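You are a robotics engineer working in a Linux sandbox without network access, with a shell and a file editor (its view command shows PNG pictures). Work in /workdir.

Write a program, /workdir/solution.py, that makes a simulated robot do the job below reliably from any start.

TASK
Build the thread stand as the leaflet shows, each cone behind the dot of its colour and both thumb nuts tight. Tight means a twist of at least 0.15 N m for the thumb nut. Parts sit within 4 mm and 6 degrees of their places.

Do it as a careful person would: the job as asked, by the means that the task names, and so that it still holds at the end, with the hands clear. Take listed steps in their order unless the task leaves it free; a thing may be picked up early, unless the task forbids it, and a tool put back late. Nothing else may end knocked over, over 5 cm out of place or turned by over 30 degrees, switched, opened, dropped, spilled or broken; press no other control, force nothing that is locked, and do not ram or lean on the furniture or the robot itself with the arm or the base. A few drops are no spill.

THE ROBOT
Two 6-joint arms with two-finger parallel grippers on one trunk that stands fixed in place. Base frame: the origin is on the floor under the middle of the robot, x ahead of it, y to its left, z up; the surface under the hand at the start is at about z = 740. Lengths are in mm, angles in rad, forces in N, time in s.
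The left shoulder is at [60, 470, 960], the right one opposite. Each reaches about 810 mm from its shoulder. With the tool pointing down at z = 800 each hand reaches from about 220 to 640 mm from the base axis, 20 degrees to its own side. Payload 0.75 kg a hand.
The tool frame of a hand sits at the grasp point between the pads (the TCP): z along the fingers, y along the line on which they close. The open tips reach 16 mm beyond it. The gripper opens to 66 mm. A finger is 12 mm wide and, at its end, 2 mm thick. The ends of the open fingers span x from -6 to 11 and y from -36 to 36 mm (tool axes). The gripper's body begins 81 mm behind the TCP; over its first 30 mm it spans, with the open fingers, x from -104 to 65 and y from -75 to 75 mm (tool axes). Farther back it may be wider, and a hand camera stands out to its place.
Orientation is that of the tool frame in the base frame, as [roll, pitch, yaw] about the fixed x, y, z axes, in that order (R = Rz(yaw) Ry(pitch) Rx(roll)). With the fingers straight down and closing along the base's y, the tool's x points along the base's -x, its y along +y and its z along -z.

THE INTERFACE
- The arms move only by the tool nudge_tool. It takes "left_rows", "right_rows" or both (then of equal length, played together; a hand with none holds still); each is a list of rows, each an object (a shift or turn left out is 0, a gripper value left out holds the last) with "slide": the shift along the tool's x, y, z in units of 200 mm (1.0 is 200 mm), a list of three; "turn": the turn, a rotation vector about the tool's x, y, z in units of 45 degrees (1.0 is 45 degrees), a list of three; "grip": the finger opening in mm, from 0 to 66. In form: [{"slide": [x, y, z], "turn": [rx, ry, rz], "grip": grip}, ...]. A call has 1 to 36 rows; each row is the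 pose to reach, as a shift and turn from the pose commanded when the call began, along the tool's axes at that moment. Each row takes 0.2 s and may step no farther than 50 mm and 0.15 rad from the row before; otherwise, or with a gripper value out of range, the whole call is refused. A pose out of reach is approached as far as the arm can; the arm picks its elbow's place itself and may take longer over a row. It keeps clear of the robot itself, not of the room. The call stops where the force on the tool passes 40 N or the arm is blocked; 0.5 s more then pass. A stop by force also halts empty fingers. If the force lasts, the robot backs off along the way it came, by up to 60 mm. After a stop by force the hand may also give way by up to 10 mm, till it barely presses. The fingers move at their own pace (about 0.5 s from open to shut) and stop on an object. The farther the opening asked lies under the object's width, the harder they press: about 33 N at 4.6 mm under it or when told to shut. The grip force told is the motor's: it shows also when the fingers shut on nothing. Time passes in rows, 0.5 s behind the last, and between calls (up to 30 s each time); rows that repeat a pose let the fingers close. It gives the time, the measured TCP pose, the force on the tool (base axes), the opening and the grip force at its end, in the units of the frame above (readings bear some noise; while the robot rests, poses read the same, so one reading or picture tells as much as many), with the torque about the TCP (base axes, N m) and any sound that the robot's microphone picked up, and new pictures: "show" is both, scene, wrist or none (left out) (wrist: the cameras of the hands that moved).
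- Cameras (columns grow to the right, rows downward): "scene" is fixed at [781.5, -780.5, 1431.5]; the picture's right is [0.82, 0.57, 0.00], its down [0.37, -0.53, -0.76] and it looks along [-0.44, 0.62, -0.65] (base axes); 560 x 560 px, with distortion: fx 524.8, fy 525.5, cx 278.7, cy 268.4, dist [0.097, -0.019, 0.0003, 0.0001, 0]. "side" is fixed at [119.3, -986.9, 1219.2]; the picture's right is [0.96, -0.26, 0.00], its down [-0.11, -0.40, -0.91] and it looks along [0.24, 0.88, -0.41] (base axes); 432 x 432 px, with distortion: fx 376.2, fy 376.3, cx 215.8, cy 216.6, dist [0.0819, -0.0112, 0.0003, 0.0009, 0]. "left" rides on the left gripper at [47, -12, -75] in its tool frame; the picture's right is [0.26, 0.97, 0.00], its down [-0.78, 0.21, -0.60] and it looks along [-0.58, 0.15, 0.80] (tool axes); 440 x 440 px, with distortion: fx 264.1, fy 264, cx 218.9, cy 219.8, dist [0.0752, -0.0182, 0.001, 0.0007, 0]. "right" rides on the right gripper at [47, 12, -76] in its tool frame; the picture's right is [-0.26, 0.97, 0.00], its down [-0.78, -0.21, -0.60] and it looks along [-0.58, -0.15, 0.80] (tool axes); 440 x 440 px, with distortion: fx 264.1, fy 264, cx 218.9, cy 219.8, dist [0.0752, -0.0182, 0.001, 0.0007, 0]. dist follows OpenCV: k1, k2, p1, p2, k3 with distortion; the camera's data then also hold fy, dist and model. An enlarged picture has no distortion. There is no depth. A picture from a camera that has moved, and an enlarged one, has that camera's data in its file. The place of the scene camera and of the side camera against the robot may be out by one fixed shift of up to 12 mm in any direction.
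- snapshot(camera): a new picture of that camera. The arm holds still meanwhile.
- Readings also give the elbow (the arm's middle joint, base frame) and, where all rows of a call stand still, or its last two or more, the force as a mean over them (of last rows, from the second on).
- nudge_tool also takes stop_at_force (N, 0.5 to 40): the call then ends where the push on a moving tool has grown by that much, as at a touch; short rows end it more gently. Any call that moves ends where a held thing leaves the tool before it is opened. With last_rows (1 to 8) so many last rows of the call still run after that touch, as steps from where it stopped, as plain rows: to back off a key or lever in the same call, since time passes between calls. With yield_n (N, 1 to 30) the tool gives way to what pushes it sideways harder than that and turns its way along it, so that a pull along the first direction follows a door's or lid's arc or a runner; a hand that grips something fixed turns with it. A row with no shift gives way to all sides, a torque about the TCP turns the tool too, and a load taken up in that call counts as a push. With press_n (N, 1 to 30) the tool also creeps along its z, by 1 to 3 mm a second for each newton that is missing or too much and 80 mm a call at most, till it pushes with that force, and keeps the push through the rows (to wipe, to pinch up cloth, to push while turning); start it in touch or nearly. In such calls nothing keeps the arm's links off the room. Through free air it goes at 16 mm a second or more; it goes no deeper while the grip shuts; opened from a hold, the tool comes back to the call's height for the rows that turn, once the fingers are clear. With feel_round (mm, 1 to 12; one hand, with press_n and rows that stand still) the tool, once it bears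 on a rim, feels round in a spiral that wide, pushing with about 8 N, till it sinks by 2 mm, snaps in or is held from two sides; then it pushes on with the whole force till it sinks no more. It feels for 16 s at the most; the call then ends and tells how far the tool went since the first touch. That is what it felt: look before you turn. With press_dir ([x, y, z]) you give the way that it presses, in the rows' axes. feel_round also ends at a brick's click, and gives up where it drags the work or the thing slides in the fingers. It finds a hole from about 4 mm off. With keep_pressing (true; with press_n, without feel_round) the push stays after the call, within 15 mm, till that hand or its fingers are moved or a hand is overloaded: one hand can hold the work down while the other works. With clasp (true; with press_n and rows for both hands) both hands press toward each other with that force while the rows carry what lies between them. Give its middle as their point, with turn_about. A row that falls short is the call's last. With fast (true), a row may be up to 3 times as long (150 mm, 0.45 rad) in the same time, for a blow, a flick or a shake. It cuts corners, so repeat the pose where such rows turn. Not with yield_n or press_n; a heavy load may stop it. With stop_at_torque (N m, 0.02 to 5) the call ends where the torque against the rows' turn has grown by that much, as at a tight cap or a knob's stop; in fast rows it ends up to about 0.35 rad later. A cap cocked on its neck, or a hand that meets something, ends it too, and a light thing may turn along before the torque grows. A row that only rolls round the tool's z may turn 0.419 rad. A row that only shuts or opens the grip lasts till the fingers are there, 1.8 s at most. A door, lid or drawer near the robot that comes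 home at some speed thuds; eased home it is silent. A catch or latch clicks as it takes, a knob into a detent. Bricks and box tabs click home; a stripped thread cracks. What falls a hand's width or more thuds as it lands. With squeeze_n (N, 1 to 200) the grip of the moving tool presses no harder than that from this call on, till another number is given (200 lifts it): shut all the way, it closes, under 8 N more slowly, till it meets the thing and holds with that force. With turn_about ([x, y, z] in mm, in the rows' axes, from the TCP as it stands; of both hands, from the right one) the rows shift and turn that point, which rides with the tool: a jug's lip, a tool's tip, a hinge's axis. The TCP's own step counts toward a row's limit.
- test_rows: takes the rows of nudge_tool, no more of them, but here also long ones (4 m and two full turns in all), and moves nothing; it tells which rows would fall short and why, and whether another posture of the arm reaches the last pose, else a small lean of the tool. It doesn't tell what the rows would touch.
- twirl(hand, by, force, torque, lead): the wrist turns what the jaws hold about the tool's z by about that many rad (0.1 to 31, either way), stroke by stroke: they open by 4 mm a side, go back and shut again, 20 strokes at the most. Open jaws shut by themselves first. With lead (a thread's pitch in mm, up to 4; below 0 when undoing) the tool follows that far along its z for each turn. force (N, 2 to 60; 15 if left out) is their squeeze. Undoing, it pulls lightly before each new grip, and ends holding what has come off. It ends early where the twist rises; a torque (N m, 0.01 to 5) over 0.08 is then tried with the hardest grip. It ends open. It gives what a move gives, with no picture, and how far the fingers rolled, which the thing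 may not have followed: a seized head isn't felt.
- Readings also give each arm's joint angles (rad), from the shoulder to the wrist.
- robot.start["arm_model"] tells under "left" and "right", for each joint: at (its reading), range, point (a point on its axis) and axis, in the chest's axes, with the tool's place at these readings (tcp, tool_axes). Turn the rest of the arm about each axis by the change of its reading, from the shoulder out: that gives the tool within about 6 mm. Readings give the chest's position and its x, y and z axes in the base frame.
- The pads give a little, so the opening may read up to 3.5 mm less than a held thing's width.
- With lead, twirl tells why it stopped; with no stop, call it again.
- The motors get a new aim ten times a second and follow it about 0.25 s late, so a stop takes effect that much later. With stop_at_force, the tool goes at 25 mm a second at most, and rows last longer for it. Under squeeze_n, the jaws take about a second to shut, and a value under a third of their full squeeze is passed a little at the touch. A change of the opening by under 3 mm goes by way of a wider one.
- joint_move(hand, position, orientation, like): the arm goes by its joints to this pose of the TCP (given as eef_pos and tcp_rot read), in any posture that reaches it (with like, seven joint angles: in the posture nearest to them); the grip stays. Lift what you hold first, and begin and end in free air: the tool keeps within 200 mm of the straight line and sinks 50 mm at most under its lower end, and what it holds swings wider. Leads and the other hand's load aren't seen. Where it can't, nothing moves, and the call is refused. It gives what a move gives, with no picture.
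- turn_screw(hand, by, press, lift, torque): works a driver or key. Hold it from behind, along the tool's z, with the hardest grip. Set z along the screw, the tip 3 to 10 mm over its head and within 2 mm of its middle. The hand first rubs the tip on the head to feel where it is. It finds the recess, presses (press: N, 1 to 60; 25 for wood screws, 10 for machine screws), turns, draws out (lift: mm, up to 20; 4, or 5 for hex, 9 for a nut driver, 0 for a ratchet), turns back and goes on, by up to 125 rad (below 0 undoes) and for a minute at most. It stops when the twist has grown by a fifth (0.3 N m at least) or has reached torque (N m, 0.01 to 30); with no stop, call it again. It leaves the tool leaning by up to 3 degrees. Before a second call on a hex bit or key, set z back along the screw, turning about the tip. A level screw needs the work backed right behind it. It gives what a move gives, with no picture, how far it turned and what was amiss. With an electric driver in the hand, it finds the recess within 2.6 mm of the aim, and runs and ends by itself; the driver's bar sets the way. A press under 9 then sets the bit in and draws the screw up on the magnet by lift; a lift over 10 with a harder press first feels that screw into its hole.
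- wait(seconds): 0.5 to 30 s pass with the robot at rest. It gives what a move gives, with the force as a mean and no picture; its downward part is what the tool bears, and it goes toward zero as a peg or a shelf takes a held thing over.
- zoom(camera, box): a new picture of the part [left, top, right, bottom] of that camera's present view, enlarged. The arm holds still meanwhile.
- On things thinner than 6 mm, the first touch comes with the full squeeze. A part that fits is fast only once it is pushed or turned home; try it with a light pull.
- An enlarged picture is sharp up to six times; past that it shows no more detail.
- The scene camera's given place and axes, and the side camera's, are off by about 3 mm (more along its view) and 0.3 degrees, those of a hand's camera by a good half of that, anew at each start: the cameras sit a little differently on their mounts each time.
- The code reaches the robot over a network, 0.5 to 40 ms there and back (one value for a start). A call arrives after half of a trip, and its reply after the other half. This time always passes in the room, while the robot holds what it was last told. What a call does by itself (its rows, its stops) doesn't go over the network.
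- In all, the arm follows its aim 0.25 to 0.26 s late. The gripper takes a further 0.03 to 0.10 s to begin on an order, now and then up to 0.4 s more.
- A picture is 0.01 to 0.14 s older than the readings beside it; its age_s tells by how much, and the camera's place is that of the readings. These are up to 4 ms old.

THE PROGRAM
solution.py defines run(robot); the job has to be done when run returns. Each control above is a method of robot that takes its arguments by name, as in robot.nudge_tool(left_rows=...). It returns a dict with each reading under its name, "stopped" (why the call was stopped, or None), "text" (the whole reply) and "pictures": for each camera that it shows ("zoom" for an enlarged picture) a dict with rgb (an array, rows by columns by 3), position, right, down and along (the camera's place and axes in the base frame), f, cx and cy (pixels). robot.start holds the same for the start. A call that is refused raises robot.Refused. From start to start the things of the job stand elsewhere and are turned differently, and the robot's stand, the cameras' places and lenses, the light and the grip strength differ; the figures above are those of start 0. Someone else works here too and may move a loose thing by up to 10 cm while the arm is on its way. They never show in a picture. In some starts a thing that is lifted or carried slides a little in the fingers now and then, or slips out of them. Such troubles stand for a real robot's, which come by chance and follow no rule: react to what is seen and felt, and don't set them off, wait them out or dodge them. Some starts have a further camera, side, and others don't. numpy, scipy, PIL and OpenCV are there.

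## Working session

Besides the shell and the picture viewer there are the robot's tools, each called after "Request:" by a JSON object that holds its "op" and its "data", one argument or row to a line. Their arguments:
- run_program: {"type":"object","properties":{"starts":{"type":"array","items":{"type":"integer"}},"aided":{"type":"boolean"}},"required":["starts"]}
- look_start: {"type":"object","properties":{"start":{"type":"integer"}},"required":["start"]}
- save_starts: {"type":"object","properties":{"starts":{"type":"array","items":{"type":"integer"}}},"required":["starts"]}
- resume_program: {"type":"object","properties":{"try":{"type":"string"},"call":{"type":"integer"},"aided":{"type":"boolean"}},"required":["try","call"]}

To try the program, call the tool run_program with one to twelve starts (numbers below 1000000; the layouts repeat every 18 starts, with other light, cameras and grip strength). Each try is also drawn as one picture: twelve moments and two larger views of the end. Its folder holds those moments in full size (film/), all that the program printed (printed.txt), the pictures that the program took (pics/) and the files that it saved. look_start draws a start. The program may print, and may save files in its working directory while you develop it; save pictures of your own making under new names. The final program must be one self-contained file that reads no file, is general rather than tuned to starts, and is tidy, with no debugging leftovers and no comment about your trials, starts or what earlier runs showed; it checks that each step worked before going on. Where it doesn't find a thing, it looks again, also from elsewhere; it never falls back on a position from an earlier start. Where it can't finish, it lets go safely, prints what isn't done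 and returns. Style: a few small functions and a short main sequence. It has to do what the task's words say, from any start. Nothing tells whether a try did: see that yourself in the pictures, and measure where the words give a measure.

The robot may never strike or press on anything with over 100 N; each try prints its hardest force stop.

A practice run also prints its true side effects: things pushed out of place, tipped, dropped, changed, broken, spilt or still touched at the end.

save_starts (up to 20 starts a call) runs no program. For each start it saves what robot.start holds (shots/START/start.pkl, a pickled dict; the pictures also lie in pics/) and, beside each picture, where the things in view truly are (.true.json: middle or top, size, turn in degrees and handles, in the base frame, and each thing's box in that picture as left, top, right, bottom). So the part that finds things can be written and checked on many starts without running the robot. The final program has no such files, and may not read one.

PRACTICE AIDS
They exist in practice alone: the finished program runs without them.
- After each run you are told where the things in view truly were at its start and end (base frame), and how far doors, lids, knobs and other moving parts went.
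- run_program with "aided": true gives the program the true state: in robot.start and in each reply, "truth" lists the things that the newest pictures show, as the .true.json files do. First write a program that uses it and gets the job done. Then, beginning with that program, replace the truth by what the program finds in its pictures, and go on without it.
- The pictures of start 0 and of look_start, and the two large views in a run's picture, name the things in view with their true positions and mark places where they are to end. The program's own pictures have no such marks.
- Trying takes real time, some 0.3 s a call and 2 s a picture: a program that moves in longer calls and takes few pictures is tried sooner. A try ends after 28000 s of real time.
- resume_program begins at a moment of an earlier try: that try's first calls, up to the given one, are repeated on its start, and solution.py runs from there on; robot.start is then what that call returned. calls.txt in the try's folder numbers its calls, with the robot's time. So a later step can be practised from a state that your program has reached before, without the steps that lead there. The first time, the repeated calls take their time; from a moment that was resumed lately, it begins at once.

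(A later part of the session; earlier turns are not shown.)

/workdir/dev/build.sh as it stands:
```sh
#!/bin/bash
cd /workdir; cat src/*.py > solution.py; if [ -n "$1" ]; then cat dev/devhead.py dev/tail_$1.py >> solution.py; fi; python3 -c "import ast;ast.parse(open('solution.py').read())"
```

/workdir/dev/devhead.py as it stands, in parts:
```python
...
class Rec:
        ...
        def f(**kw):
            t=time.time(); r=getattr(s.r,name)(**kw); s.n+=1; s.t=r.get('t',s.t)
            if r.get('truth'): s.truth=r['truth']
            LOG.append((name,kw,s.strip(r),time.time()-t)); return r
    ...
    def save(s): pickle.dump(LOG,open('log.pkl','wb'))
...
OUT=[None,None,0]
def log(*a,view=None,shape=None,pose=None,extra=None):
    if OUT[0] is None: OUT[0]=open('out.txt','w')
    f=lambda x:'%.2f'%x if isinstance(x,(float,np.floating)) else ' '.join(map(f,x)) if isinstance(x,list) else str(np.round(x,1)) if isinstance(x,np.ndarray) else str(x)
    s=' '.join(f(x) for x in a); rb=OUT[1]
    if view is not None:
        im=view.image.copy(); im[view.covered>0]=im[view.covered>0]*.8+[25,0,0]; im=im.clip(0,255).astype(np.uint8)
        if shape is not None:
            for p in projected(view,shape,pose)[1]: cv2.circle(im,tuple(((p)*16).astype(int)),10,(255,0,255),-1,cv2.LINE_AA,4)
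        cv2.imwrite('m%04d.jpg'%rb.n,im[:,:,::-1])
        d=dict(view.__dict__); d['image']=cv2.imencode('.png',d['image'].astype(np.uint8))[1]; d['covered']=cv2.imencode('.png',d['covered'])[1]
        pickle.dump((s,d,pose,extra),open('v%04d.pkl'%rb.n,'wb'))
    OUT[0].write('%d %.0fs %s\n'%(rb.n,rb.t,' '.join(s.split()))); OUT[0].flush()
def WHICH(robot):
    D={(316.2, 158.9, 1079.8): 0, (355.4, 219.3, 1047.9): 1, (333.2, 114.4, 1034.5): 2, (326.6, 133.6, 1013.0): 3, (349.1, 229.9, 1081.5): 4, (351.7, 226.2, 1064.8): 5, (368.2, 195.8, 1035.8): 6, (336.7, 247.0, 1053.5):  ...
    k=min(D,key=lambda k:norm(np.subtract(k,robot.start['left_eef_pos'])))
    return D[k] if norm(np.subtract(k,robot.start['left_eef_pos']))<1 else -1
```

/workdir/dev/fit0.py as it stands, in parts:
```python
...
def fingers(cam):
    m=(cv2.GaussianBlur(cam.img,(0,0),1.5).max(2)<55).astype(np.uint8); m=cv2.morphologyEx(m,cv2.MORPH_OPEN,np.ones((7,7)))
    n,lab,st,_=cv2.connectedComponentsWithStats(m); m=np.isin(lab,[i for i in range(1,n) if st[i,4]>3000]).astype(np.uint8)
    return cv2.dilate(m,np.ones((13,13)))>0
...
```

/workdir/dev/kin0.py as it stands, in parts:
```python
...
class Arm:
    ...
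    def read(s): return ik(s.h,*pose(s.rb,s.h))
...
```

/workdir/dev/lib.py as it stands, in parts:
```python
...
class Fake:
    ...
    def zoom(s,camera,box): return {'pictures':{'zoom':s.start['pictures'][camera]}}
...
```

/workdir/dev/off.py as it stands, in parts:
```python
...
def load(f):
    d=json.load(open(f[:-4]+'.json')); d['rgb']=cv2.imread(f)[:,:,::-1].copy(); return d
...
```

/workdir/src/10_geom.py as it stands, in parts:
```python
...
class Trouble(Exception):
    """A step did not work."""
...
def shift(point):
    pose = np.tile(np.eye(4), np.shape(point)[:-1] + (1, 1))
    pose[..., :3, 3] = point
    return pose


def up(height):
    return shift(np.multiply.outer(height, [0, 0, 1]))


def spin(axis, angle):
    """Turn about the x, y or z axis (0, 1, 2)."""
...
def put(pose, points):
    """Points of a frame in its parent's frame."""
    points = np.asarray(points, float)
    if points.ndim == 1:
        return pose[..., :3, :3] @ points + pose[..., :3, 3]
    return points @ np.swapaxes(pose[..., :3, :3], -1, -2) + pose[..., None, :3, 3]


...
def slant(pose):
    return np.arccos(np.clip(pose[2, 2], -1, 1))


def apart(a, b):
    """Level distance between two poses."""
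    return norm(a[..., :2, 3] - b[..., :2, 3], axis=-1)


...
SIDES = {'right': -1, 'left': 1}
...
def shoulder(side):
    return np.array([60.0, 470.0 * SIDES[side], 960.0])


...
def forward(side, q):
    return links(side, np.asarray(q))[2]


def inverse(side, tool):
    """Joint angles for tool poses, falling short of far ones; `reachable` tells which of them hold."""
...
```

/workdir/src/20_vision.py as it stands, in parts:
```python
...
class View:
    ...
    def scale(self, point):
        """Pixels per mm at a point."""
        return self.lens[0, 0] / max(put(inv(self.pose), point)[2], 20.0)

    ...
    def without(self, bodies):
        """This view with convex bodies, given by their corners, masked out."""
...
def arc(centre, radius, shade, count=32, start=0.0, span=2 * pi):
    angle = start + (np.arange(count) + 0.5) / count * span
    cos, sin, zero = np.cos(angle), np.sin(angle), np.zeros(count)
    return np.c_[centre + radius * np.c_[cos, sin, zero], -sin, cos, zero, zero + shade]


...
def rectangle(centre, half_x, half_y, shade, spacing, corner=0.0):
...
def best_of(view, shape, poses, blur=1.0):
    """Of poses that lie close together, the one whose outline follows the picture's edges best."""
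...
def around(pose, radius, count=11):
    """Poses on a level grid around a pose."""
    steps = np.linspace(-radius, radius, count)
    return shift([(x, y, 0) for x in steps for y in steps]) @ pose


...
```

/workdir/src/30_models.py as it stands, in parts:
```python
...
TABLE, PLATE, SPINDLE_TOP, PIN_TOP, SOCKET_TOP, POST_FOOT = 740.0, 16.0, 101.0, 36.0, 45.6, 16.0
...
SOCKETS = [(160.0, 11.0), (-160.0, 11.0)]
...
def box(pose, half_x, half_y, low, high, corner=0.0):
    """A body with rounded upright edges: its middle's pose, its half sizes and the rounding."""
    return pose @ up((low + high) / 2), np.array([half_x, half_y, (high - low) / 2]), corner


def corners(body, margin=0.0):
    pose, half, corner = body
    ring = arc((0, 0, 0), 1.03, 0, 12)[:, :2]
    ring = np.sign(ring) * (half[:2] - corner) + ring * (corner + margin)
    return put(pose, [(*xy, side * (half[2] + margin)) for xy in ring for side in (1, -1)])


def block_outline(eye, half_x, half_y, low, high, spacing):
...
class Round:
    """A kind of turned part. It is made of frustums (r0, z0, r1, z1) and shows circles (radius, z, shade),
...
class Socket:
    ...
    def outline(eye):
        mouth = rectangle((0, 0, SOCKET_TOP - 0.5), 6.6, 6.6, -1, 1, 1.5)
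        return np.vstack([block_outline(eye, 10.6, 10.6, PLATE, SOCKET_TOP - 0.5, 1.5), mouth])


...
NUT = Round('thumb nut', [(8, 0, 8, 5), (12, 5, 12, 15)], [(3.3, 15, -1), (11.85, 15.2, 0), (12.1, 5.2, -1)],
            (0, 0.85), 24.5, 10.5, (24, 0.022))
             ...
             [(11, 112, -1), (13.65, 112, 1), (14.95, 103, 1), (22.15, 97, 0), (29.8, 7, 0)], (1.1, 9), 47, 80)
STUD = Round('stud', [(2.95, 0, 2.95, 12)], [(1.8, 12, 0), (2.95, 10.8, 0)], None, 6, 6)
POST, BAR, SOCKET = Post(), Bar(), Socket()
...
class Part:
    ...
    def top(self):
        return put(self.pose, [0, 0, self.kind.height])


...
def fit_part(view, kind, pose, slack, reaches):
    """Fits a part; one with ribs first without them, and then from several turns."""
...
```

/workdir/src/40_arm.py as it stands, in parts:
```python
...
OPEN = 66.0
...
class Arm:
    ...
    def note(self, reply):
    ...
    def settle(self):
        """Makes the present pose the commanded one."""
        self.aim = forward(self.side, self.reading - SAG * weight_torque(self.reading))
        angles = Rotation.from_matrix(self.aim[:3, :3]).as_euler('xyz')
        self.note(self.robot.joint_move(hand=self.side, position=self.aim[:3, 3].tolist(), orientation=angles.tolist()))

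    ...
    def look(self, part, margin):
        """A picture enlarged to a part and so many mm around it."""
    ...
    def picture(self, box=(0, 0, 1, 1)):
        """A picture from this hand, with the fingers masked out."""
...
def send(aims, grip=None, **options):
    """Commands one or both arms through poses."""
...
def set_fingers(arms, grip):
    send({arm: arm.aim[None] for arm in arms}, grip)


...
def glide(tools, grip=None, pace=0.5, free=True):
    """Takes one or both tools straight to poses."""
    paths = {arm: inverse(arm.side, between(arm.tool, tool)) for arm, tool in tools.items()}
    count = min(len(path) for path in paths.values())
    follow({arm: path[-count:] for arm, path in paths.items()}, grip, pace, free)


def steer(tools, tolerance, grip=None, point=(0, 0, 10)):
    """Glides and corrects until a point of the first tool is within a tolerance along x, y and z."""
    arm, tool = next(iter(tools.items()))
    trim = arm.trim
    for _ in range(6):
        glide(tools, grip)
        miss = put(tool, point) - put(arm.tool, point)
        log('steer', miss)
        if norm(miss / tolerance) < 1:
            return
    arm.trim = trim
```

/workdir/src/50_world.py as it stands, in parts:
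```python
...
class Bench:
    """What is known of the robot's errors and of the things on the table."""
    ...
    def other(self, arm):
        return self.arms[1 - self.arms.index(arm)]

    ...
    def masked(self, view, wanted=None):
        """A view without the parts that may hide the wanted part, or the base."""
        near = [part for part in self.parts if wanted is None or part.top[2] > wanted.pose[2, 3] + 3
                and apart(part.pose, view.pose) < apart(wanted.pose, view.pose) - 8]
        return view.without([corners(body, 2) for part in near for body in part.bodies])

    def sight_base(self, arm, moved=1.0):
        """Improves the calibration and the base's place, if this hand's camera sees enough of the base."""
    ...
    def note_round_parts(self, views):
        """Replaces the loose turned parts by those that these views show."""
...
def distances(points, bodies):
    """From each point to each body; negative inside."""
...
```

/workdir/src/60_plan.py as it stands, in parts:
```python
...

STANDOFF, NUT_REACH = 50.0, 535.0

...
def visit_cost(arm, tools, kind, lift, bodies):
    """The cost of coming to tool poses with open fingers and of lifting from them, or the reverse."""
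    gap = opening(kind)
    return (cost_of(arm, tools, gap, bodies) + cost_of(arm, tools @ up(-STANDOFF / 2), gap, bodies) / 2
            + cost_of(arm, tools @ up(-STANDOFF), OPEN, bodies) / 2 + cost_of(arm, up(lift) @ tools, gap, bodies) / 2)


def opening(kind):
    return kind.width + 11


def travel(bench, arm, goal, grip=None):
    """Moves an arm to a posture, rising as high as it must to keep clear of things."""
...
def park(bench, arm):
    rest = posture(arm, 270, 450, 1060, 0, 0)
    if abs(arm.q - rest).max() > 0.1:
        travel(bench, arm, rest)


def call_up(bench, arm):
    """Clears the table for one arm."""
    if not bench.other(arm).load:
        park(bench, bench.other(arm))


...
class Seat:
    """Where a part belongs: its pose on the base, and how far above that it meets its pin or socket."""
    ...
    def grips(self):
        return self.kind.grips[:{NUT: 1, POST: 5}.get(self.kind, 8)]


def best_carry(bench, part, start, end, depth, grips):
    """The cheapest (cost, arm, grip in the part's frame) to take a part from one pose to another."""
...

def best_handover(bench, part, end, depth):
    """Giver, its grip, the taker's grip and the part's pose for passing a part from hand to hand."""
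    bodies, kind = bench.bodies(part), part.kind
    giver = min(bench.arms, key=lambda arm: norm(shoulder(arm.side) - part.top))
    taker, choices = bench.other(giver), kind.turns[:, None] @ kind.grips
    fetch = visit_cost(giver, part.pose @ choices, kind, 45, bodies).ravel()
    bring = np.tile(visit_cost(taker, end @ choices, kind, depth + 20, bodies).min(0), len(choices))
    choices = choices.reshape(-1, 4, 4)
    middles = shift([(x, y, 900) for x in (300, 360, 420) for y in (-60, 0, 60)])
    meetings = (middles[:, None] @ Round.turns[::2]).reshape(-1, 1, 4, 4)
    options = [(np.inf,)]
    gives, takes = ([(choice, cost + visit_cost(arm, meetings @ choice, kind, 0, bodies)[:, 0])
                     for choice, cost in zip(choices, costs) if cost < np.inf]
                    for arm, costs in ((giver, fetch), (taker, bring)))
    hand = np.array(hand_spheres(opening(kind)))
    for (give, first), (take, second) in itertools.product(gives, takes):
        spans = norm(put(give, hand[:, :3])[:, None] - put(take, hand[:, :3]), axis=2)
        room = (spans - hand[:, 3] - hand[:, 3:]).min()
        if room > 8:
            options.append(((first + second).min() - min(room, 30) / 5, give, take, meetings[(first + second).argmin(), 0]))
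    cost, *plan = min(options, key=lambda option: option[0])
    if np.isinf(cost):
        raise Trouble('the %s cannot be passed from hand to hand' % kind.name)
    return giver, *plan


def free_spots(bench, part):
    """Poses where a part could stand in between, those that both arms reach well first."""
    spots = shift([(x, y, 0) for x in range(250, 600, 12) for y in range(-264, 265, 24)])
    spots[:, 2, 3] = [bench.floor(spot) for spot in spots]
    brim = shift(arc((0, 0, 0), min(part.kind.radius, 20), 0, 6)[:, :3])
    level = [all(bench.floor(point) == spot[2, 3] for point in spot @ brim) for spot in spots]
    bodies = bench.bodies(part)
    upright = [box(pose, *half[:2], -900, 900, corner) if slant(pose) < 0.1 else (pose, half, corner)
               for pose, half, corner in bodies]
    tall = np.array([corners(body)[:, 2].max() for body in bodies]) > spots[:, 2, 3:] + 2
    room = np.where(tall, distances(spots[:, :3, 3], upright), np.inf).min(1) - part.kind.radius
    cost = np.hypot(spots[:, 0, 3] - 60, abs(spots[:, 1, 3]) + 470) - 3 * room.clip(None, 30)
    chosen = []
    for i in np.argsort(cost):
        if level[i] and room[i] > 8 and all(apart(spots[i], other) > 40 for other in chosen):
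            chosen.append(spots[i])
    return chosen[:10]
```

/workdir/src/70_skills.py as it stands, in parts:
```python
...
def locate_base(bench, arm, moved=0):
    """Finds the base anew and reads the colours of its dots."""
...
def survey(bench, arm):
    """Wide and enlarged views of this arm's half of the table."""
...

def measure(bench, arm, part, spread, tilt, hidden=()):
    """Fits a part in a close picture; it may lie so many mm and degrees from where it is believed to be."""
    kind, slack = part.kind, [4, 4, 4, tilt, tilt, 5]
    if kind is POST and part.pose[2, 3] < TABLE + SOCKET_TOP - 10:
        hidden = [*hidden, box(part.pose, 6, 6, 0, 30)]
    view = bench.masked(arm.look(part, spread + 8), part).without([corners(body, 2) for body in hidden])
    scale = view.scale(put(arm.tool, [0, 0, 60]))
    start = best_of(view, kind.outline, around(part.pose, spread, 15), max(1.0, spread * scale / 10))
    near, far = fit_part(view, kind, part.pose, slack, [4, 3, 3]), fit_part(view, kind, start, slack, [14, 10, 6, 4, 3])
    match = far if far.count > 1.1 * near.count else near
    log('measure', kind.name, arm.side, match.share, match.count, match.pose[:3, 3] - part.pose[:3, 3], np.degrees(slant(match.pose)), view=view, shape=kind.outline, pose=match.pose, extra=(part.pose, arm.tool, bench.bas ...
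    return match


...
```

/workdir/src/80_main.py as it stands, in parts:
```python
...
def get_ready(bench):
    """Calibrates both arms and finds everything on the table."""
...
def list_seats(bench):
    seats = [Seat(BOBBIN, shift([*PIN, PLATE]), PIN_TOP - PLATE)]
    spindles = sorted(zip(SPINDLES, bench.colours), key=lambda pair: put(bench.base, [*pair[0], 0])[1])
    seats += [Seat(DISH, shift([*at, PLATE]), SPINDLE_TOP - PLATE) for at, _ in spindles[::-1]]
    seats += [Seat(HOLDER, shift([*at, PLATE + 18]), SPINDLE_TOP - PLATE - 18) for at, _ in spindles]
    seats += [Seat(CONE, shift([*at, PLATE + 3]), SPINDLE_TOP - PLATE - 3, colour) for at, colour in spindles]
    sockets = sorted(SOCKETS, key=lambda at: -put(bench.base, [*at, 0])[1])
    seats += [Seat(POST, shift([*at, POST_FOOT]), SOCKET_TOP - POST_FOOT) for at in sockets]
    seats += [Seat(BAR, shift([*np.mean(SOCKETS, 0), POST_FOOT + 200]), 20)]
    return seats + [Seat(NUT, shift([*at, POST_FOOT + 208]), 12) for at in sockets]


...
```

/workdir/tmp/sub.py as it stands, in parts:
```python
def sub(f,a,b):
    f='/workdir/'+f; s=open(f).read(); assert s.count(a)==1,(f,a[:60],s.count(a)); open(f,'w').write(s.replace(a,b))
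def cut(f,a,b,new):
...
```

View /workdir/tmp/a.png

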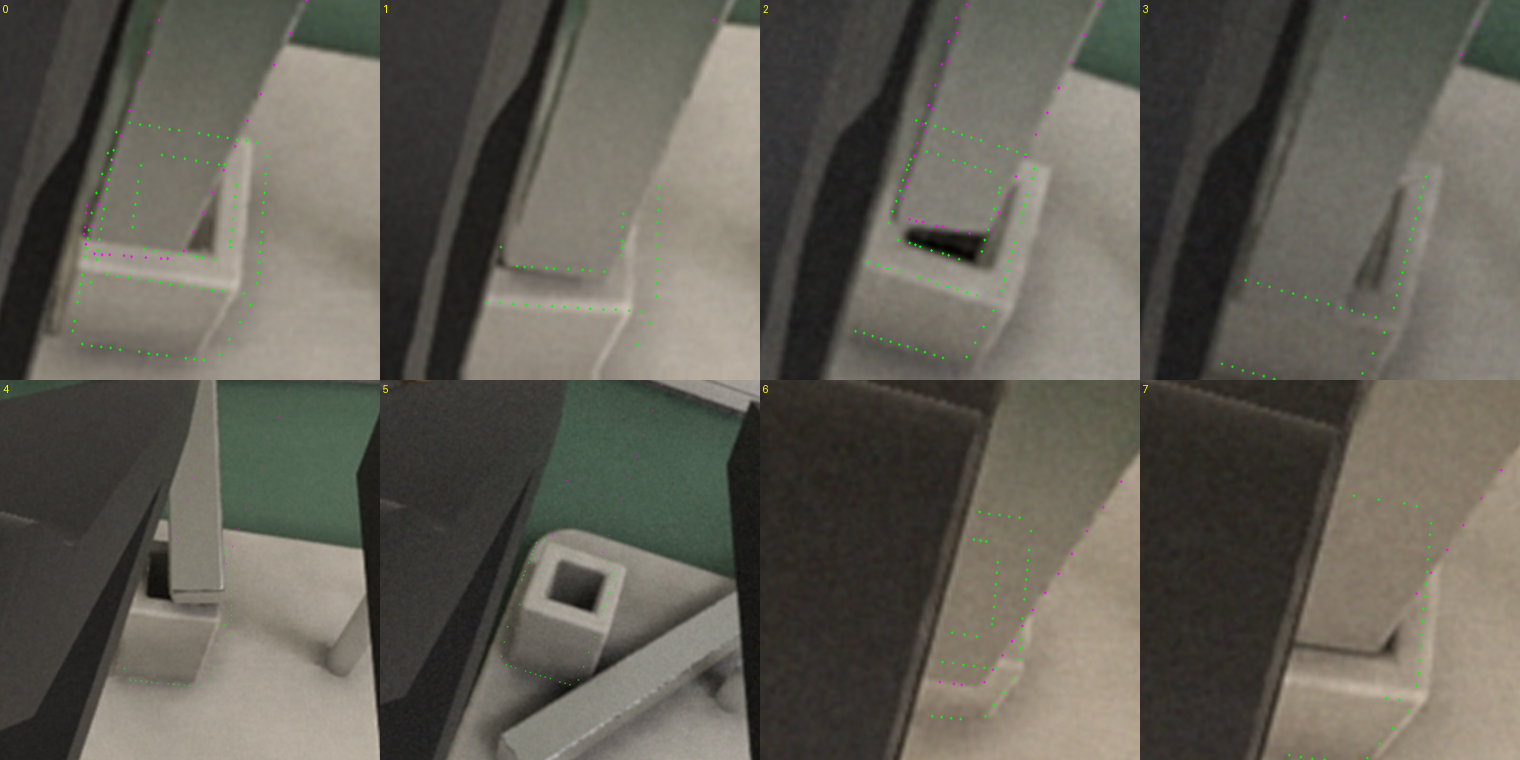

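```bash
cd /workdir && python3 - <<'E'
exec(open('tmp/sub.py').read())
sub('src/30_models.py',"block_outline(eye, 10.6, 10.6, PLATE, SOCKET_TOP - 0.5, 1.5)","block_outline(eye, 10.9, 10.9, PLATE, SOCKET_TOP - 0.3, 1.5)")
sub('src/30_models.py',"[(1.8, 12, 0), (2.95, 10.8, 0)]","[(1.8, 12, 0), (2.95, 10.8, 0), (4, 0, 0)]")
sub('src/40_arm.py',"""    trim = arm.trim
""","""    tool, trim = forward(arm.side, inverse(arm.side, tool)), arm.trim
""")
sub('src/60_plan.py',"STANDOFF, NUT_REACH = 50.0, 535.0","STANDOFF, NUT_REACH = 50.0, 546.0")
sub('src/60_plan.py',"self.kind.grips[:{NUT: 1, POST: 5}.get(self.kind, 8)]","self.kind.grips[:5 if self.kind is POST else 8]")
sub('src/60_plan.py',"def best_handover(bench, part, end, depth):","def best_handover(bench, part, seat):")
cut('src/60_plan.py',"    taker, choices = bench.other(giver)","    hand = np.array(hand_spheres",'''    taker, choices = bench.other(giver), kind.turns[:, None] @ kind.grips
    fetch = visit_cost(giver, part.pose @ choices, kind, 45, bodies)
    bring = visit_cost(taker, bench.base @ seat.place @ choices, kind, seat.depth + 20, bodies)
    bring[:], bring[:, len(seat.grips):] = bring.min(0), np.inf
    middles = shift([(x, y, 900) for x in (300, 360, 420) for y in (-60, 0, 60)])
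    meetings, options = (middles[:, None] @ Round.turns[::2]).reshape(-1, 4, 4), [(np.inf,)]
    gives, takes = ([(choice, cost + visit_cost(arm, meetings @ choice, kind, 0, bodies))
                     for choice, cost in zip(choices[costs < np.inf], costs[costs < np.inf])]
                    for arm, costs in ((giver, fetch), (taker, bring)))
''')
sub('src/60_plan.py',"def free_spots(",'''def best_slide(bench):
    """The shortest free shift of the base after which an upright hand reaches each nut."""
    slides = np.array([(x, y, 0) for x in range(-150, 1, 5) for y in range(-150, 151, 5)])
    sockets = put(shift(slides) @ bench.base, [(*at, 0) for at in SOCKETS])
    reach = np.min([norm((sockets - shoulder(side))[..., :2], axis=2) for side in SIDES], 0).max(1)
    rim = put(bench.base, rectangle((0, 0, 10), 177, 55, 0, 10, 14)[:, :3])
    bodies = bench.fixtures + [body for part in bench.parts if not part.seated for body in part.bodies]
    cost = norm(slides, axis=1) + 10 * (reach - NUT_REACH + 8 * slides.any(1)).clip(0)
    for slide in slides[np.argsort(cost)]:
        if not slide.any() or distances(np.vstack([rim + slide / 2, rim + slide]), bodies).min() > 3:
            return slide


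def free_spots(''')
cut('src/70_skills.py',"def measure(",None,'''def measure(bench, arm, part, spread, rise=4.0, tilt=0.3):
    """Fits a part in a close picture. It may lie so many mm aside, mm higher and degrees aslant."""
    kind, slack = part.kind, [4, 4, rise, tilt, tilt, 5]
    hidden = arm.load.bodies if arm.load not in (None, part) else []
    if kind is POST and part.pose[2, 3] < TABLE + SOCKET_TOP - 10:
        hidden.append(box(part.pose, 6, 6, 0, 30))
    view = bench.masked(arm.look(part, spread + 8), part).without([corners(body, 2) for body in hidden])
    blur = max(1.0, spread * view.scale(put(arm.tool, [0, 0, 60])) / 10)
    start = best_of(view, kind.outline, around(part.pose, spread, 15), blur)
    start = best_of(view, kind.outline, start @ up(np.linspace(-3 * rise, 3 * rise, 49)), blur)
    near, far = fit_part(view, kind, part.pose, slack, [4, 3, 3]), fit_part(view, kind, start, slack, [14, 10, 6, 4, 3])
    match = far if far.count > 1.1 * near.count else near
    log('measure', kind.name, arm.side, match.share, match.count, match.pose[:3, 3] - part.pose[:3, 3], np.degrees(slant(match.pose)), view=view, shape=kind.outline, pose=match.pose, extra=(part.pose, arm.tool, bench.base, arm.load is part))
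    return match


# ---------------------------------------------------------------- handling

def reach_for(bench, part, grips):
    """Looks at a part from close by and brings the open fingers of one or both hands around it."""
    kind, seen = part.kind, {}
    for arm, grip in grips.items():
        travel(bench, arm, inverse(arm.side, part.pose @ grip @ up(-STANDOFF)), OPEN)
    for arm, grip in grips.items():
        match = measure(bench, arm, part, 12, 4 if from_above(grip) else 0.1)
        if match.share < 0.45:
            raise Trouble('the %s is not where it was' % kind.name)
        part.pose = seen[arm] = match.pose
    for arm, grip in grips.items():
        steer({arm: seen[arm] @ grip @ up(-30)}, (2.5, 2.5, 5), opening(kind))
        steer({arm: seen[arm] @ grip}, 1.5)
    return seen


def from_above(grip):
    return grip[2, 2] < -0.6


def grasp(bench, part, grips):
    seen = reach_for(bench, part, grips)
    set_fingers(grips, 0)
    log('gap', [arm.gap for arm in grips])
    if any(abs(arm.gap - part.kind.width + 1) > 5 for arm in grips):
        raise Trouble('the fingers missed the %s' % part.kind.name)
    for arm in grips:
        arm.load, arm.hold = part, inv(arm.tool) @ seen[arm]
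    check_hold(bench, grips)


def pick(bench, part, grips):
    grasp(bench, part, grips)
    glide({arm: up(45) @ arm.tool for arm in grips})
    check_hold(bench, grips)


def check_hold(bench, arms):
    """Measures how the part lies in the fingers."""
    for arm in arms:
        part, kind = arm.load, arm.load.kind
        part.pose = arm.tool @ arm.hold
        match = measure(bench, arm, part, 3, 3 if from_above(arm.hold) else 0.1, min(2, (kind.height + kind.radius) / 50))
        if match.share < 0.4:
            raise Trouble('the %s is not in the fingers as it should be' % kind.name)
        part.pose, arm.hold = match.pose, inv(arm.tool) @ match.pose
        log('hold', arm.hold[:3, 3], np.degrees(arm.hold[:2, 2]), arm.gap)


def holding(arms, pose):
    """The tool poses that bring the held part to a pose."""
    return {arm: pose @ inv(arm.hold) for arm in arms}


def carry(bench, arm, pose, height):
    """Takes the held part to a height above a pose; gives the turn of the part that suits the arm best there."""
    part, arm.load = arm.load, None
    cost = visit_cost(arm, up(4) @ pose @ part.kind.turns @ inv(arm.hold), part.kind, height - 20, bench.bodies(part))
    arm.load, turn = part, part.kind.turns[cost.argmin()]
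    if np.isinf(cost.min()):
        raise Trouble('the %s cannot be put there as it is held' % part.kind.name)
    travel(bench, arm, inverse(arm.side, up(height) @ pose @ turn @ inv(arm.hold)))
    return turn


def let_go(arms):
    set_fingers(arms, opening(arms[0].load.kind))
    for arm in arms:
        arm.load = None
    glide({arm: arm.tool @ up(-STANDOFF) for arm in arms})


def set_down(bench, arm, spot):
    part, spot = arm.load, spot @ carry(bench, arm, spot, 40)
    check_hold(bench, [arm])
    steer(holding([arm], up(10) @ spot), 4)
    glide(holding([arm], up(-3) @ spot), free=False)
    part.pose = spot
    let_go([arm])


def hand_over(bench, part, seat):
    """Picks a part up with one hand and passes it to the other, which it gives."""
    giver, give, take, meeting = best_handover(bench, part, seat)
    log('plan', giver.side, give[2, 3], np.degrees(np.arcsin(-give[2, 0])), take[2, 3], np.degrees(np.arcsin(-take[2, 0])), meeting[:3, 3])
    call_up(bench, giver)
    pick(bench, part, {giver: give})
    travel(bench, giver, inverse(giver.side, meeting @ inv(giver.hold)))
    check_hold(bench, [giver])
    grasp(bench, part, {bench.other(giver): take})
    let_go([giver])
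    park(bench, giver)
    return bench.other(giver)


def bring_closer(bench, part, seat):
    """Sets a part down where an arm can take it on to its seat."""
    for spot in free_spots(bench, part):
        cost, arm, grip = best_carry(bench, part, part.pose, spot, 30, part.kind.grips)
        if cost < np.inf and best_carry(bench, part, spot, bench.base @ seat.place, seat.depth, seat.grips)[0] < np.inf:
            log('relay', spot[:3, 3], cost, arm.side, np.degrees(np.arcsin(-grip[2, 0])))
            call_up(bench, arm)
            pick(bench, part, {arm: grip})
            return set_down(bench, arm, spot)
    raise Trouble('the %s is out of reach' % part.kind.name)


def fetch(bench, seat):
    """Gets the handiest loose part for a seat into a hand that can fit it, and gives that arm."""
    for arm in bench.arms:
        if arm.load:
            return arm
    goal = bench.base @ seat.place
    loose = [part for part in bench.parts if part.kind is seat.kind and part.colour == seat.colour and not part.seated]
    if not loose:
        raise Trouble('no %s was found' % seat.kind.name)
    part = min(loose, key=lambda part: apart(part.pose, goal))
    cost, arm, grip = best_carry(bench, part, part.pose, goal, seat.depth, seat.grips)
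    if np.isinf(cost):
        if part.kind is POST:
            return hand_over(bench, part, seat)
        bring_closer(bench, part, seat)
        cost, arm, grip = best_carry(bench, part, part.pose, goal, seat.depth, seat.grips)
    log('direct', cost, arm.side, np.degrees(np.arcsin(-grip[2, 0])))
    call_up(bench, arm)
    pick(bench, part, {arm: grip})
    return arm


# -------------------------------------------------------------- assembling

def draw_base_closer(bench):
    """Slides the base by its far socket if an upright hand could not reach a nut."""
    slide = shift(best_slide(bench))
    if not slide[:3, 3].any():
        return
    sockets = sorted(bench.base @ shift([(*at, 0) for at in SOCKETS]), key=lambda socket: socket[1, 3])
    arm, socket = max(zip(bench.arms, sockets), key=lambda pair: apart(shift(shoulder(pair[0].side)), pair[1]))
    tools = (socket @ SOCKET.turns[:, None] @ SOCKET.grips).reshape(-1, 4, 4)
    cost = visit_cost(arm, tools, SOCKET, 30, bench.bodies())
    if np.isinf(cost.min()):
        raise Trouble('the base is out of reach')
    tool = tools[cost.argmin()]
    call_up(bench, arm)
    travel(bench, arm, inverse(arm.side, tool @ up(-STANDOFF)), opening(SOCKET))
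    steer({arm: tool @ up(-25)}, 3)
    steer({arm: tool}, 2)
    set_fingers([arm], 0)
    glide({arm: slide @ tool}, pace=0.1, free=False)
    log('drawn', slide[:3, 3], arm.tool[:3, 3] - (slide @ tool)[:3, 3], arm.reply[arm.side + '_wrist_force'])
    glide({arm: arm.tool}, free=False)
    set_fingers([arm], opening(SOCKET))
    glide({arm: arm.tool @ up(-STANDOFF)})
    locate_base(bench, arm, 50)


def engage(arms, mouth, point=(0, 0, 0)):
    """Lowers a point of the held part onto its pin or into its socket, trying around if it rests on the edge."""
    arm, foot = arms[0], put(arms[0].hold, point)
    for offset in [(0, 0, 0), *arc((0, 0, 0), 1.2, 0, 3)[:, :3]]:
        steer(holding(arms, shift(offset) @ up(10) @ mouth), (2, 2, 4), point=foot)
        steer(holding(arms, shift(offset) @ up(4) @ mouth), (0.8, 0.8, 4), point=foot)
        glide(holding(arms, shift(offset) @ up(-12) @ mouth), pace=0.1, free=False)
        miss = put(arm.tool, foot) - put(mouth, point)
        log('engage', np.array(offset[:2]), miss, arm.reply[arm.side + '_wrist_force'])
        if miss[2] < -4:
            return True
    return False


def push_home(bench, arms, pose, depth):
    """Lowers the engaged part to a pose, and tells whether it is seen to be there."""
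    for height in np.linspace(depth - 12, -6, 2 + int(depth / 35))[1:]:
        glide(holding(arms, up(height) @ pose), pace=0.3, free=False)
    log('down', [(arm.tool @ arm.hold)[:3, 3] - pose[:3, 3] for arm in arms], arms[0].reply[arms[0].side + '_wrist_force'])
    check_hold(bench, arms)
    log('home', [arm.tool[2, 3] - tool[2, 3] for arm, tool in holding(arms, pose).items()])
    return all(arm.tool[2, 3] < tool[2, 3] + 4 for arm, tool in holding(arms, pose).items())


def sight_seat(bench, arm, seat, turn):
    """The pose of the seat below the hand; a socket or a stud is measured by itself."""
    bench.sight_base(arm)
    pose, guide = bench.base @ seat.place @ turn, {POST: SOCKET, NUT: STUD}.get(seat.kind)
    if guide:
        glide({arm: arm.tool @ shift([-25, 0, 0])})
        match = measure(bench, arm, Part(guide, up(seat.depth - guide.height) @ pose), 6, 0.1)
        if match.share > 0.5:
            pose[:2, 3] = match.pose[:2, 3]
    check_hold(bench, [arm])
    return pose


def fit_on(bench, seat):
    """Fetches a part, puts it onto its seat and checks that it stays there."""
    arm = fetch(bench, seat)
    part, pose = arm.load, sight_seat(bench, arm, seat, carry(bench, arm, bench.base @ seat.place, seat.depth + 30))
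    if not (engage([arm], up(seat.depth) @ pose) and push_home(bench, [arm], pose, seat.depth)):
        glide(holding([arm], up(seat.depth + 30) @ pose), pace=0.3, free=False)
        raise Trouble('the %s does not go on' % part.kind.name)
    glide(holding([arm], pose), free=False)
    let_go([arm])
    part.pose = pose
    match = measure(bench, arm, part, 3)
    if match.share < 0.3 or norm(match.pose[:3, 3] - pose[:3, 3]) > 6:
        raise Trouble('the %s does not sit in its place' % part.kind.name)
    part.pose, part.seated, seat.part = match.pose, True, part


def spanning(bar, hole, towards):
    """A pose of the bar, the same way round as the given one, with one hole at a point; and that hole."""
    way = np.subtract(towards, hole) / norm(np.subtract(towards, hole))
    end = np.array([-160 * np.sign(way @ bar[:3, 0]), 0, 0])
    x, y, z = way * np.sign(way @ bar[:3, 0])
    return shift(hole) @ spin(2, np.arctan2(y, x)) @ spin(1, -np.arcsin(z)) @ shift(-end), end


def lift_bar(bench, bar, goal, height):
    bodies, grips = bench.bodies(bar), {}
    for arm in bench.arms:
        choices = BAR.turns[int(bar.pose[1, 0] * SIDES[arm.side] > 0)] @ BAR.grips
        cost = (visit_cost(arm, bar.pose @ choices, BAR, 45, bodies) + np.arange(len(choices))
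                + visit_cost(arm, goal @ choices, BAR, height, bodies))
        if np.isinf(cost.min()):
            raise Trouble('the guide bar is out of reach')
        grips[arm] = choices[cost.argmin()]
        log('plan', arm.side, cost.argmin(), cost.min())
        park(bench, arm)
    pick(bench, bar, grips)
    glide(holding(bench.arms, up(goal[2, 3] + height - bar.pose[2, 3]) @ bar.pose))


def fit_bar(bench, seat):
    """Lifts the bar with both hands and lowers it over one stud, then over the other."""
    arms, bar = bench.arms, next(part for part in bench.parts if part.kind is BAR)
    posts = sorted((part for part in bench.parts if part.kind is POST), key=lambda post: post.top[1])
    goal = up(-seat.depth) @ spanning(bar.pose, posts[0].top, posts[1].top)[0]
    if not arms[0].load:
        lift_bar(bench, bar, goal, seat.depth + 35)
    glide(holding(arms, up(seat.depth + 35) @ goal))
    check_hold(bench, arms)
    for arm, post in zip(arms, posts):
        match = measure(bench, arm, post, 4, 0.1)
        if match.share > 0.5:
            post.pose = match.pose
    right, left = (post.top for post in posts)
    goal = up(-seat.depth) @ spanning(goal, right, left)[0]
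    if not (engage(arms, *spanning(goal, right, left + [0, 0, 20]))
            and engage(arms[::-1], *spanning(goal, left, right - [0, 0, 17])) and push_home(bench, arms, goal, seat.depth)):
        glide(holding(arms, up(seat.depth + 35) @ goal), pace=0.3, free=False)
        raise Trouble('the guide bar does not go on')
    let_go(arms)
    bar.pose = goal
    if any(measure(bench, arm, bar, 3, 1).share < 0.5 for arm in arms):
        raise Trouble('the guide bar does not sit in its place')
    bar.seated, seat.part = True, bar


def tighten(bench, seat):
    """Runs a nut down its stud and tightens it."""
    nut = seat.part
    arm = min(bench.arms, key=lambda arm: norm(shoulder(arm.side) - nut.top))
    choices = NUT.turns @ NUT.grips[0]
    call_up(bench, arm)
    reach_for(bench, nut, {arm: choices[abs(inverse(arm.side, nut.pose @ choices)[:, 5]).argmin()]})
    start = arm.tool
    for _ in range(5):
        arm.note(arm.robot.twirl(hand=arm.side, by=31, force=15, torque=0.3, lead=1))
        log('twirl', arm.tool[:3, 3] - start[:3, 3], arm.gap, arm.reply['stopped'], {k: v for k, v in arm.reply.items() if not k.startswith(('left', 'right', 'chest', 'text', 'pict', 'stopped'))})
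        if arm.reply['stopped']:
            break
    send({arm: (arm.aim @ up(-25))[None]}, opening(NUT))
    arm.settle()
    nut.pose[2, 3] = TABLE + POST_FOOT + 208
    measure(bench, arm, nut, 3)


''')
cut('src/80_main.py',"    return seats + [Seat(NUT",None,'''    return seats + [Seat(NUT, shift([*at, POST_FOOT + 214]), 6) for at in sockets]


def recover(bench):
    """Frees the hands that hold nothing and, unless a part is still held, looks for everything again."""
    for arm in bench.arms:
        if arm.load and arm.gap < arm.load.kind.width - 6:
            arm.load = None
        if not arm.load and arm.gap < OPEN - 3:
            set_fingers([arm], min(arm.gap + 11, OPEN))
            send({arm: (arm.aim @ up(-45))[None]})
        arm.settle()
    if not any(arm.load for arm in bench.arms):
        bench.note_round_parts([view for arm in bench.arms for view in survey(bench, arm)[1]])
        log([p.kind.name + str(p.colour or '') for p in bench.parts if not p.seated])


def persist(bench, step, *details):
    """Does a step, and after any trouble takes stock and tries it again."""
    for _ in range(3):
        try:
            return step(bench, *details)
        except (Trouble, bench.robot.Refused) as trouble:
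            log('TROUBLE', trouble, snap=1)
            recover(bench)
    step(bench, *details)
''')
sub('dev/devhead.py',"extra=None):","extra=None,snap=0):")
sub('dev/devhead.py',"    if view is not None:","""    if snap:
        cv2.imwrite('t%04d.jpg'%rb.n,rb.r.zoom(camera='scene',box=[130,70,530,470])['pictures']['zoom']['rgb'][:,:,::-1]); s+=' @'+'>'.join(f.name for f in traceback.extract_tb(sys.exc_info()[2]))
    if view is not None:""")
E
cat > dev/tail_b.py <<'E'
def run(robot):
    rb=OUT[1]=Rec(robot); t0=time.time(); n=WHICH(robot)
    try:
        B=Bench(rb); get_ready(B)
        log([p.kind.name+str(p.colour or '') for p in B.parts])
        persist(B,draw_base_closer)
        for seat in list_seats(B):
            if n>=0 and seat.kind not in (POST,BAR,NUT): continue
            log('=== seat',seat.kind.name,seat.place[:3,3]); persist(B,fit_bar if seat.kind is BAR else fit_on,seat)
            if seat.kind is NUT: persist(B,tighten,seat)
        log('DONE')
    except Exception as e: log('FAIL',repr(e),traceback.extract_tb(e.__traceback__)[-1].lineno,snap=1)
    finally: rb.save()
E
dev/build.sh b
```

```text
(no output)
```

Request:
{"op": "run_program", "data": {
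  "starts": [7,16]
}}

```text
start 7: the program ran to its end; ended at 92 s after 114 calls; force stops 0; side effects: none; picture: runs/019_start7/film.png
truly, at the start (base frame, mm): thread stand base middle [449.0, 119.0, 790.0], turned -91.0 degrees; cone dish middle [302.0, -273.0, 755.0], turned -90.0 degrees; cone holder middle [288.0, 388.0, 766.0], turned -92.0 degrees; yellow overlock cone middle [531.0, 491.0, 802.0], turned -92.0 degrees; cone dish middle [711.0, -213.0, 749.0], turned -8.0 degrees; cone holder middle [291.0, 498.0, 766.0], turned -92.0 degrees; green overlock cone middle [528.0, 381.0, 802.0], turned -92.0 degrees; cone dish middle [346.0, -425.0, 749.0], turned -94.0 degrees; cone holder middle [360.0, 386.0, 766.0], turned -92.0 degrees; red overlock cone middle [443.0, 494.0, 802.0], turned -92.0 degrees; cone dish middle [399.0, -163.0, 755.0], turned -90.0 degrees; cone holder middle [464.0, 578.0, 760.0], turned 43.0 degrees; blue overlock cone middle [440.0, 384.0, 802.0], turned -92.0 degrees; thread guide bar middle [284.0, 98.0, 764.0], turned -89.0 degrees; square post middle [528.0, -168.0, 856.0], turned -90.0 degrees; square post middle [528.0, -268.0, 856.0], turned -90.0 degrees
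truly, at the end (base frame, mm): thread stand base middle [429.0, 99.0, 790.0], turned -96.0 degrees; cone dish middle [302.0, -273.0, 755.0], turned -90.0 degrees; cone holder middle [288.0, 388.0, 766.0], turned -92.0 degrees; yellow overlock cone middle [531.0, 491.0, 802.0], turned -92.0 degrees; cone dish middle [711.0, -213.0, 749.0], turned -8.0 degrees; cone holder middle [291.0, 498.0, 766.0], turned -92.0 degrees; green overlock cone middle [528.0, 381.0, 802.0], turned -92.0 degrees; cone dish middle [346.0, -425.0, 749.0], turned -94.0 degrees; cone holder middle [360.0, 386.0, 766.0], turned -92.0 degrees; red overlock cone middle [443.0, 494.0, 802.0], turned -92.0 degrees; cone dish middle [399.0, -163.0, 755.0], turned -90.0 degrees; cone holder middle [464.0, 578.0, 760.0], turned 43.0 degrees; blue overlock cone middle [440.0, 384.0, 802.0], turned -92.0 degrees; thread guide bar middle [284.0, 98.0, 764.0], turned -89.0 degrees; square post middle [528.0, -168.0, 856.0], turned -90.0 degrees; square post middle [528.0, -268.0, 856.0], turned -90.0 degrees

start 16: the program ran to its end; ended at 75 s after 103 calls; force stops 0; side effects: none; picture: runs/019_start16/film.png
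truly, at the start (base frame, mm): thread stand base middle [411.0, 8.0, 790.0], turned -93.0 degrees; cone dish middle [398.0, -529.0, 749.0], turned 167.0 degrees; cone holder middle [318.0, 337.0, 766.0], turned 63.0 degrees; yellow overlock cone middle [478.0, 368.0, 802.0], turned 87.0 degrees; cone dish middle [252.0, -263.0, 755.0], turned -90.0 degrees; cone holder middle [263.0, 528.0, 760.0], turned 103.0 degrees; green overlock cone middle [489.0, 271.0, 802.0], turned -89.0 degrees; cone dish middle [349.0, -373.0, 755.0], turned -90.0 degrees; cone holder middle [390.0, 492.0, 760.0], turned 145.0 degrees; red overlock cone middle [400.0, 380.0, 802.0], turned -89.0 degrees; cone dish middle [349.0, -263.0, 755.0], turned -90.0 degrees; cone holder middle [586.0, 392.0, 760.0], turned -172.0 degrees; blue overlock cone middle [401.0, 270.0, 802.0], turned -89.0 degrees; thread guide bar middle [235.0, 10.0, 764.0], turned -84.0 degrees; square post middle [478.0, -268.0, 856.0], turned -90.0 degrees; square post middle [478.0, -368.0, 856.0], turned -90.0 degrees
truly, at the end (base frame, mm): thread stand base middle [411.0, 8.0, 790.0], turned -93.0 degrees; cone dish middle [398.0, -529.0, 749.0], turned 167.0 degrees; cone holder middle [318.0, 337.0, 766.0], turned 63.0 degrees; yellow overlock cone middle [478.0, 368.0, 802.0], turned 87.0 degrees; cone dish middle [252.0, -263.0, 755.0], turned -90.0 degrees; cone holder middle [263.0, 528.0, 760.0], turned 103.0 degrees; green overlock cone middle [489.0, 271.0, 802.0], turned -89.0 degrees; cone dish middle [349.0, -373.0, 755.0], turned -90.0 degrees; cone holder middle [390.0, 492.0, 760.0], turned 145.0 degrees; red overlock cone middle [400.0, 380.0, 802.0], turned -89.0 degrees; cone dish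 middle [349.0, -263.0, 755.0], turned -90.0 degrees; cone holder middle [586.0, 392.0, 760.0], turned -172.0 degrees; blue overlock cone middle [401.0, 270.0, 802.0], turned -89.0 degrees; thread guide bar middle [235.0, 10.0, 764.0], turned -84.0 degrees; square post middle [478.0, -268.0, 856.0], turned -90.0 degrees; square post middle [478.0, -368.0, 856.0], turned -90.0 degrees
```

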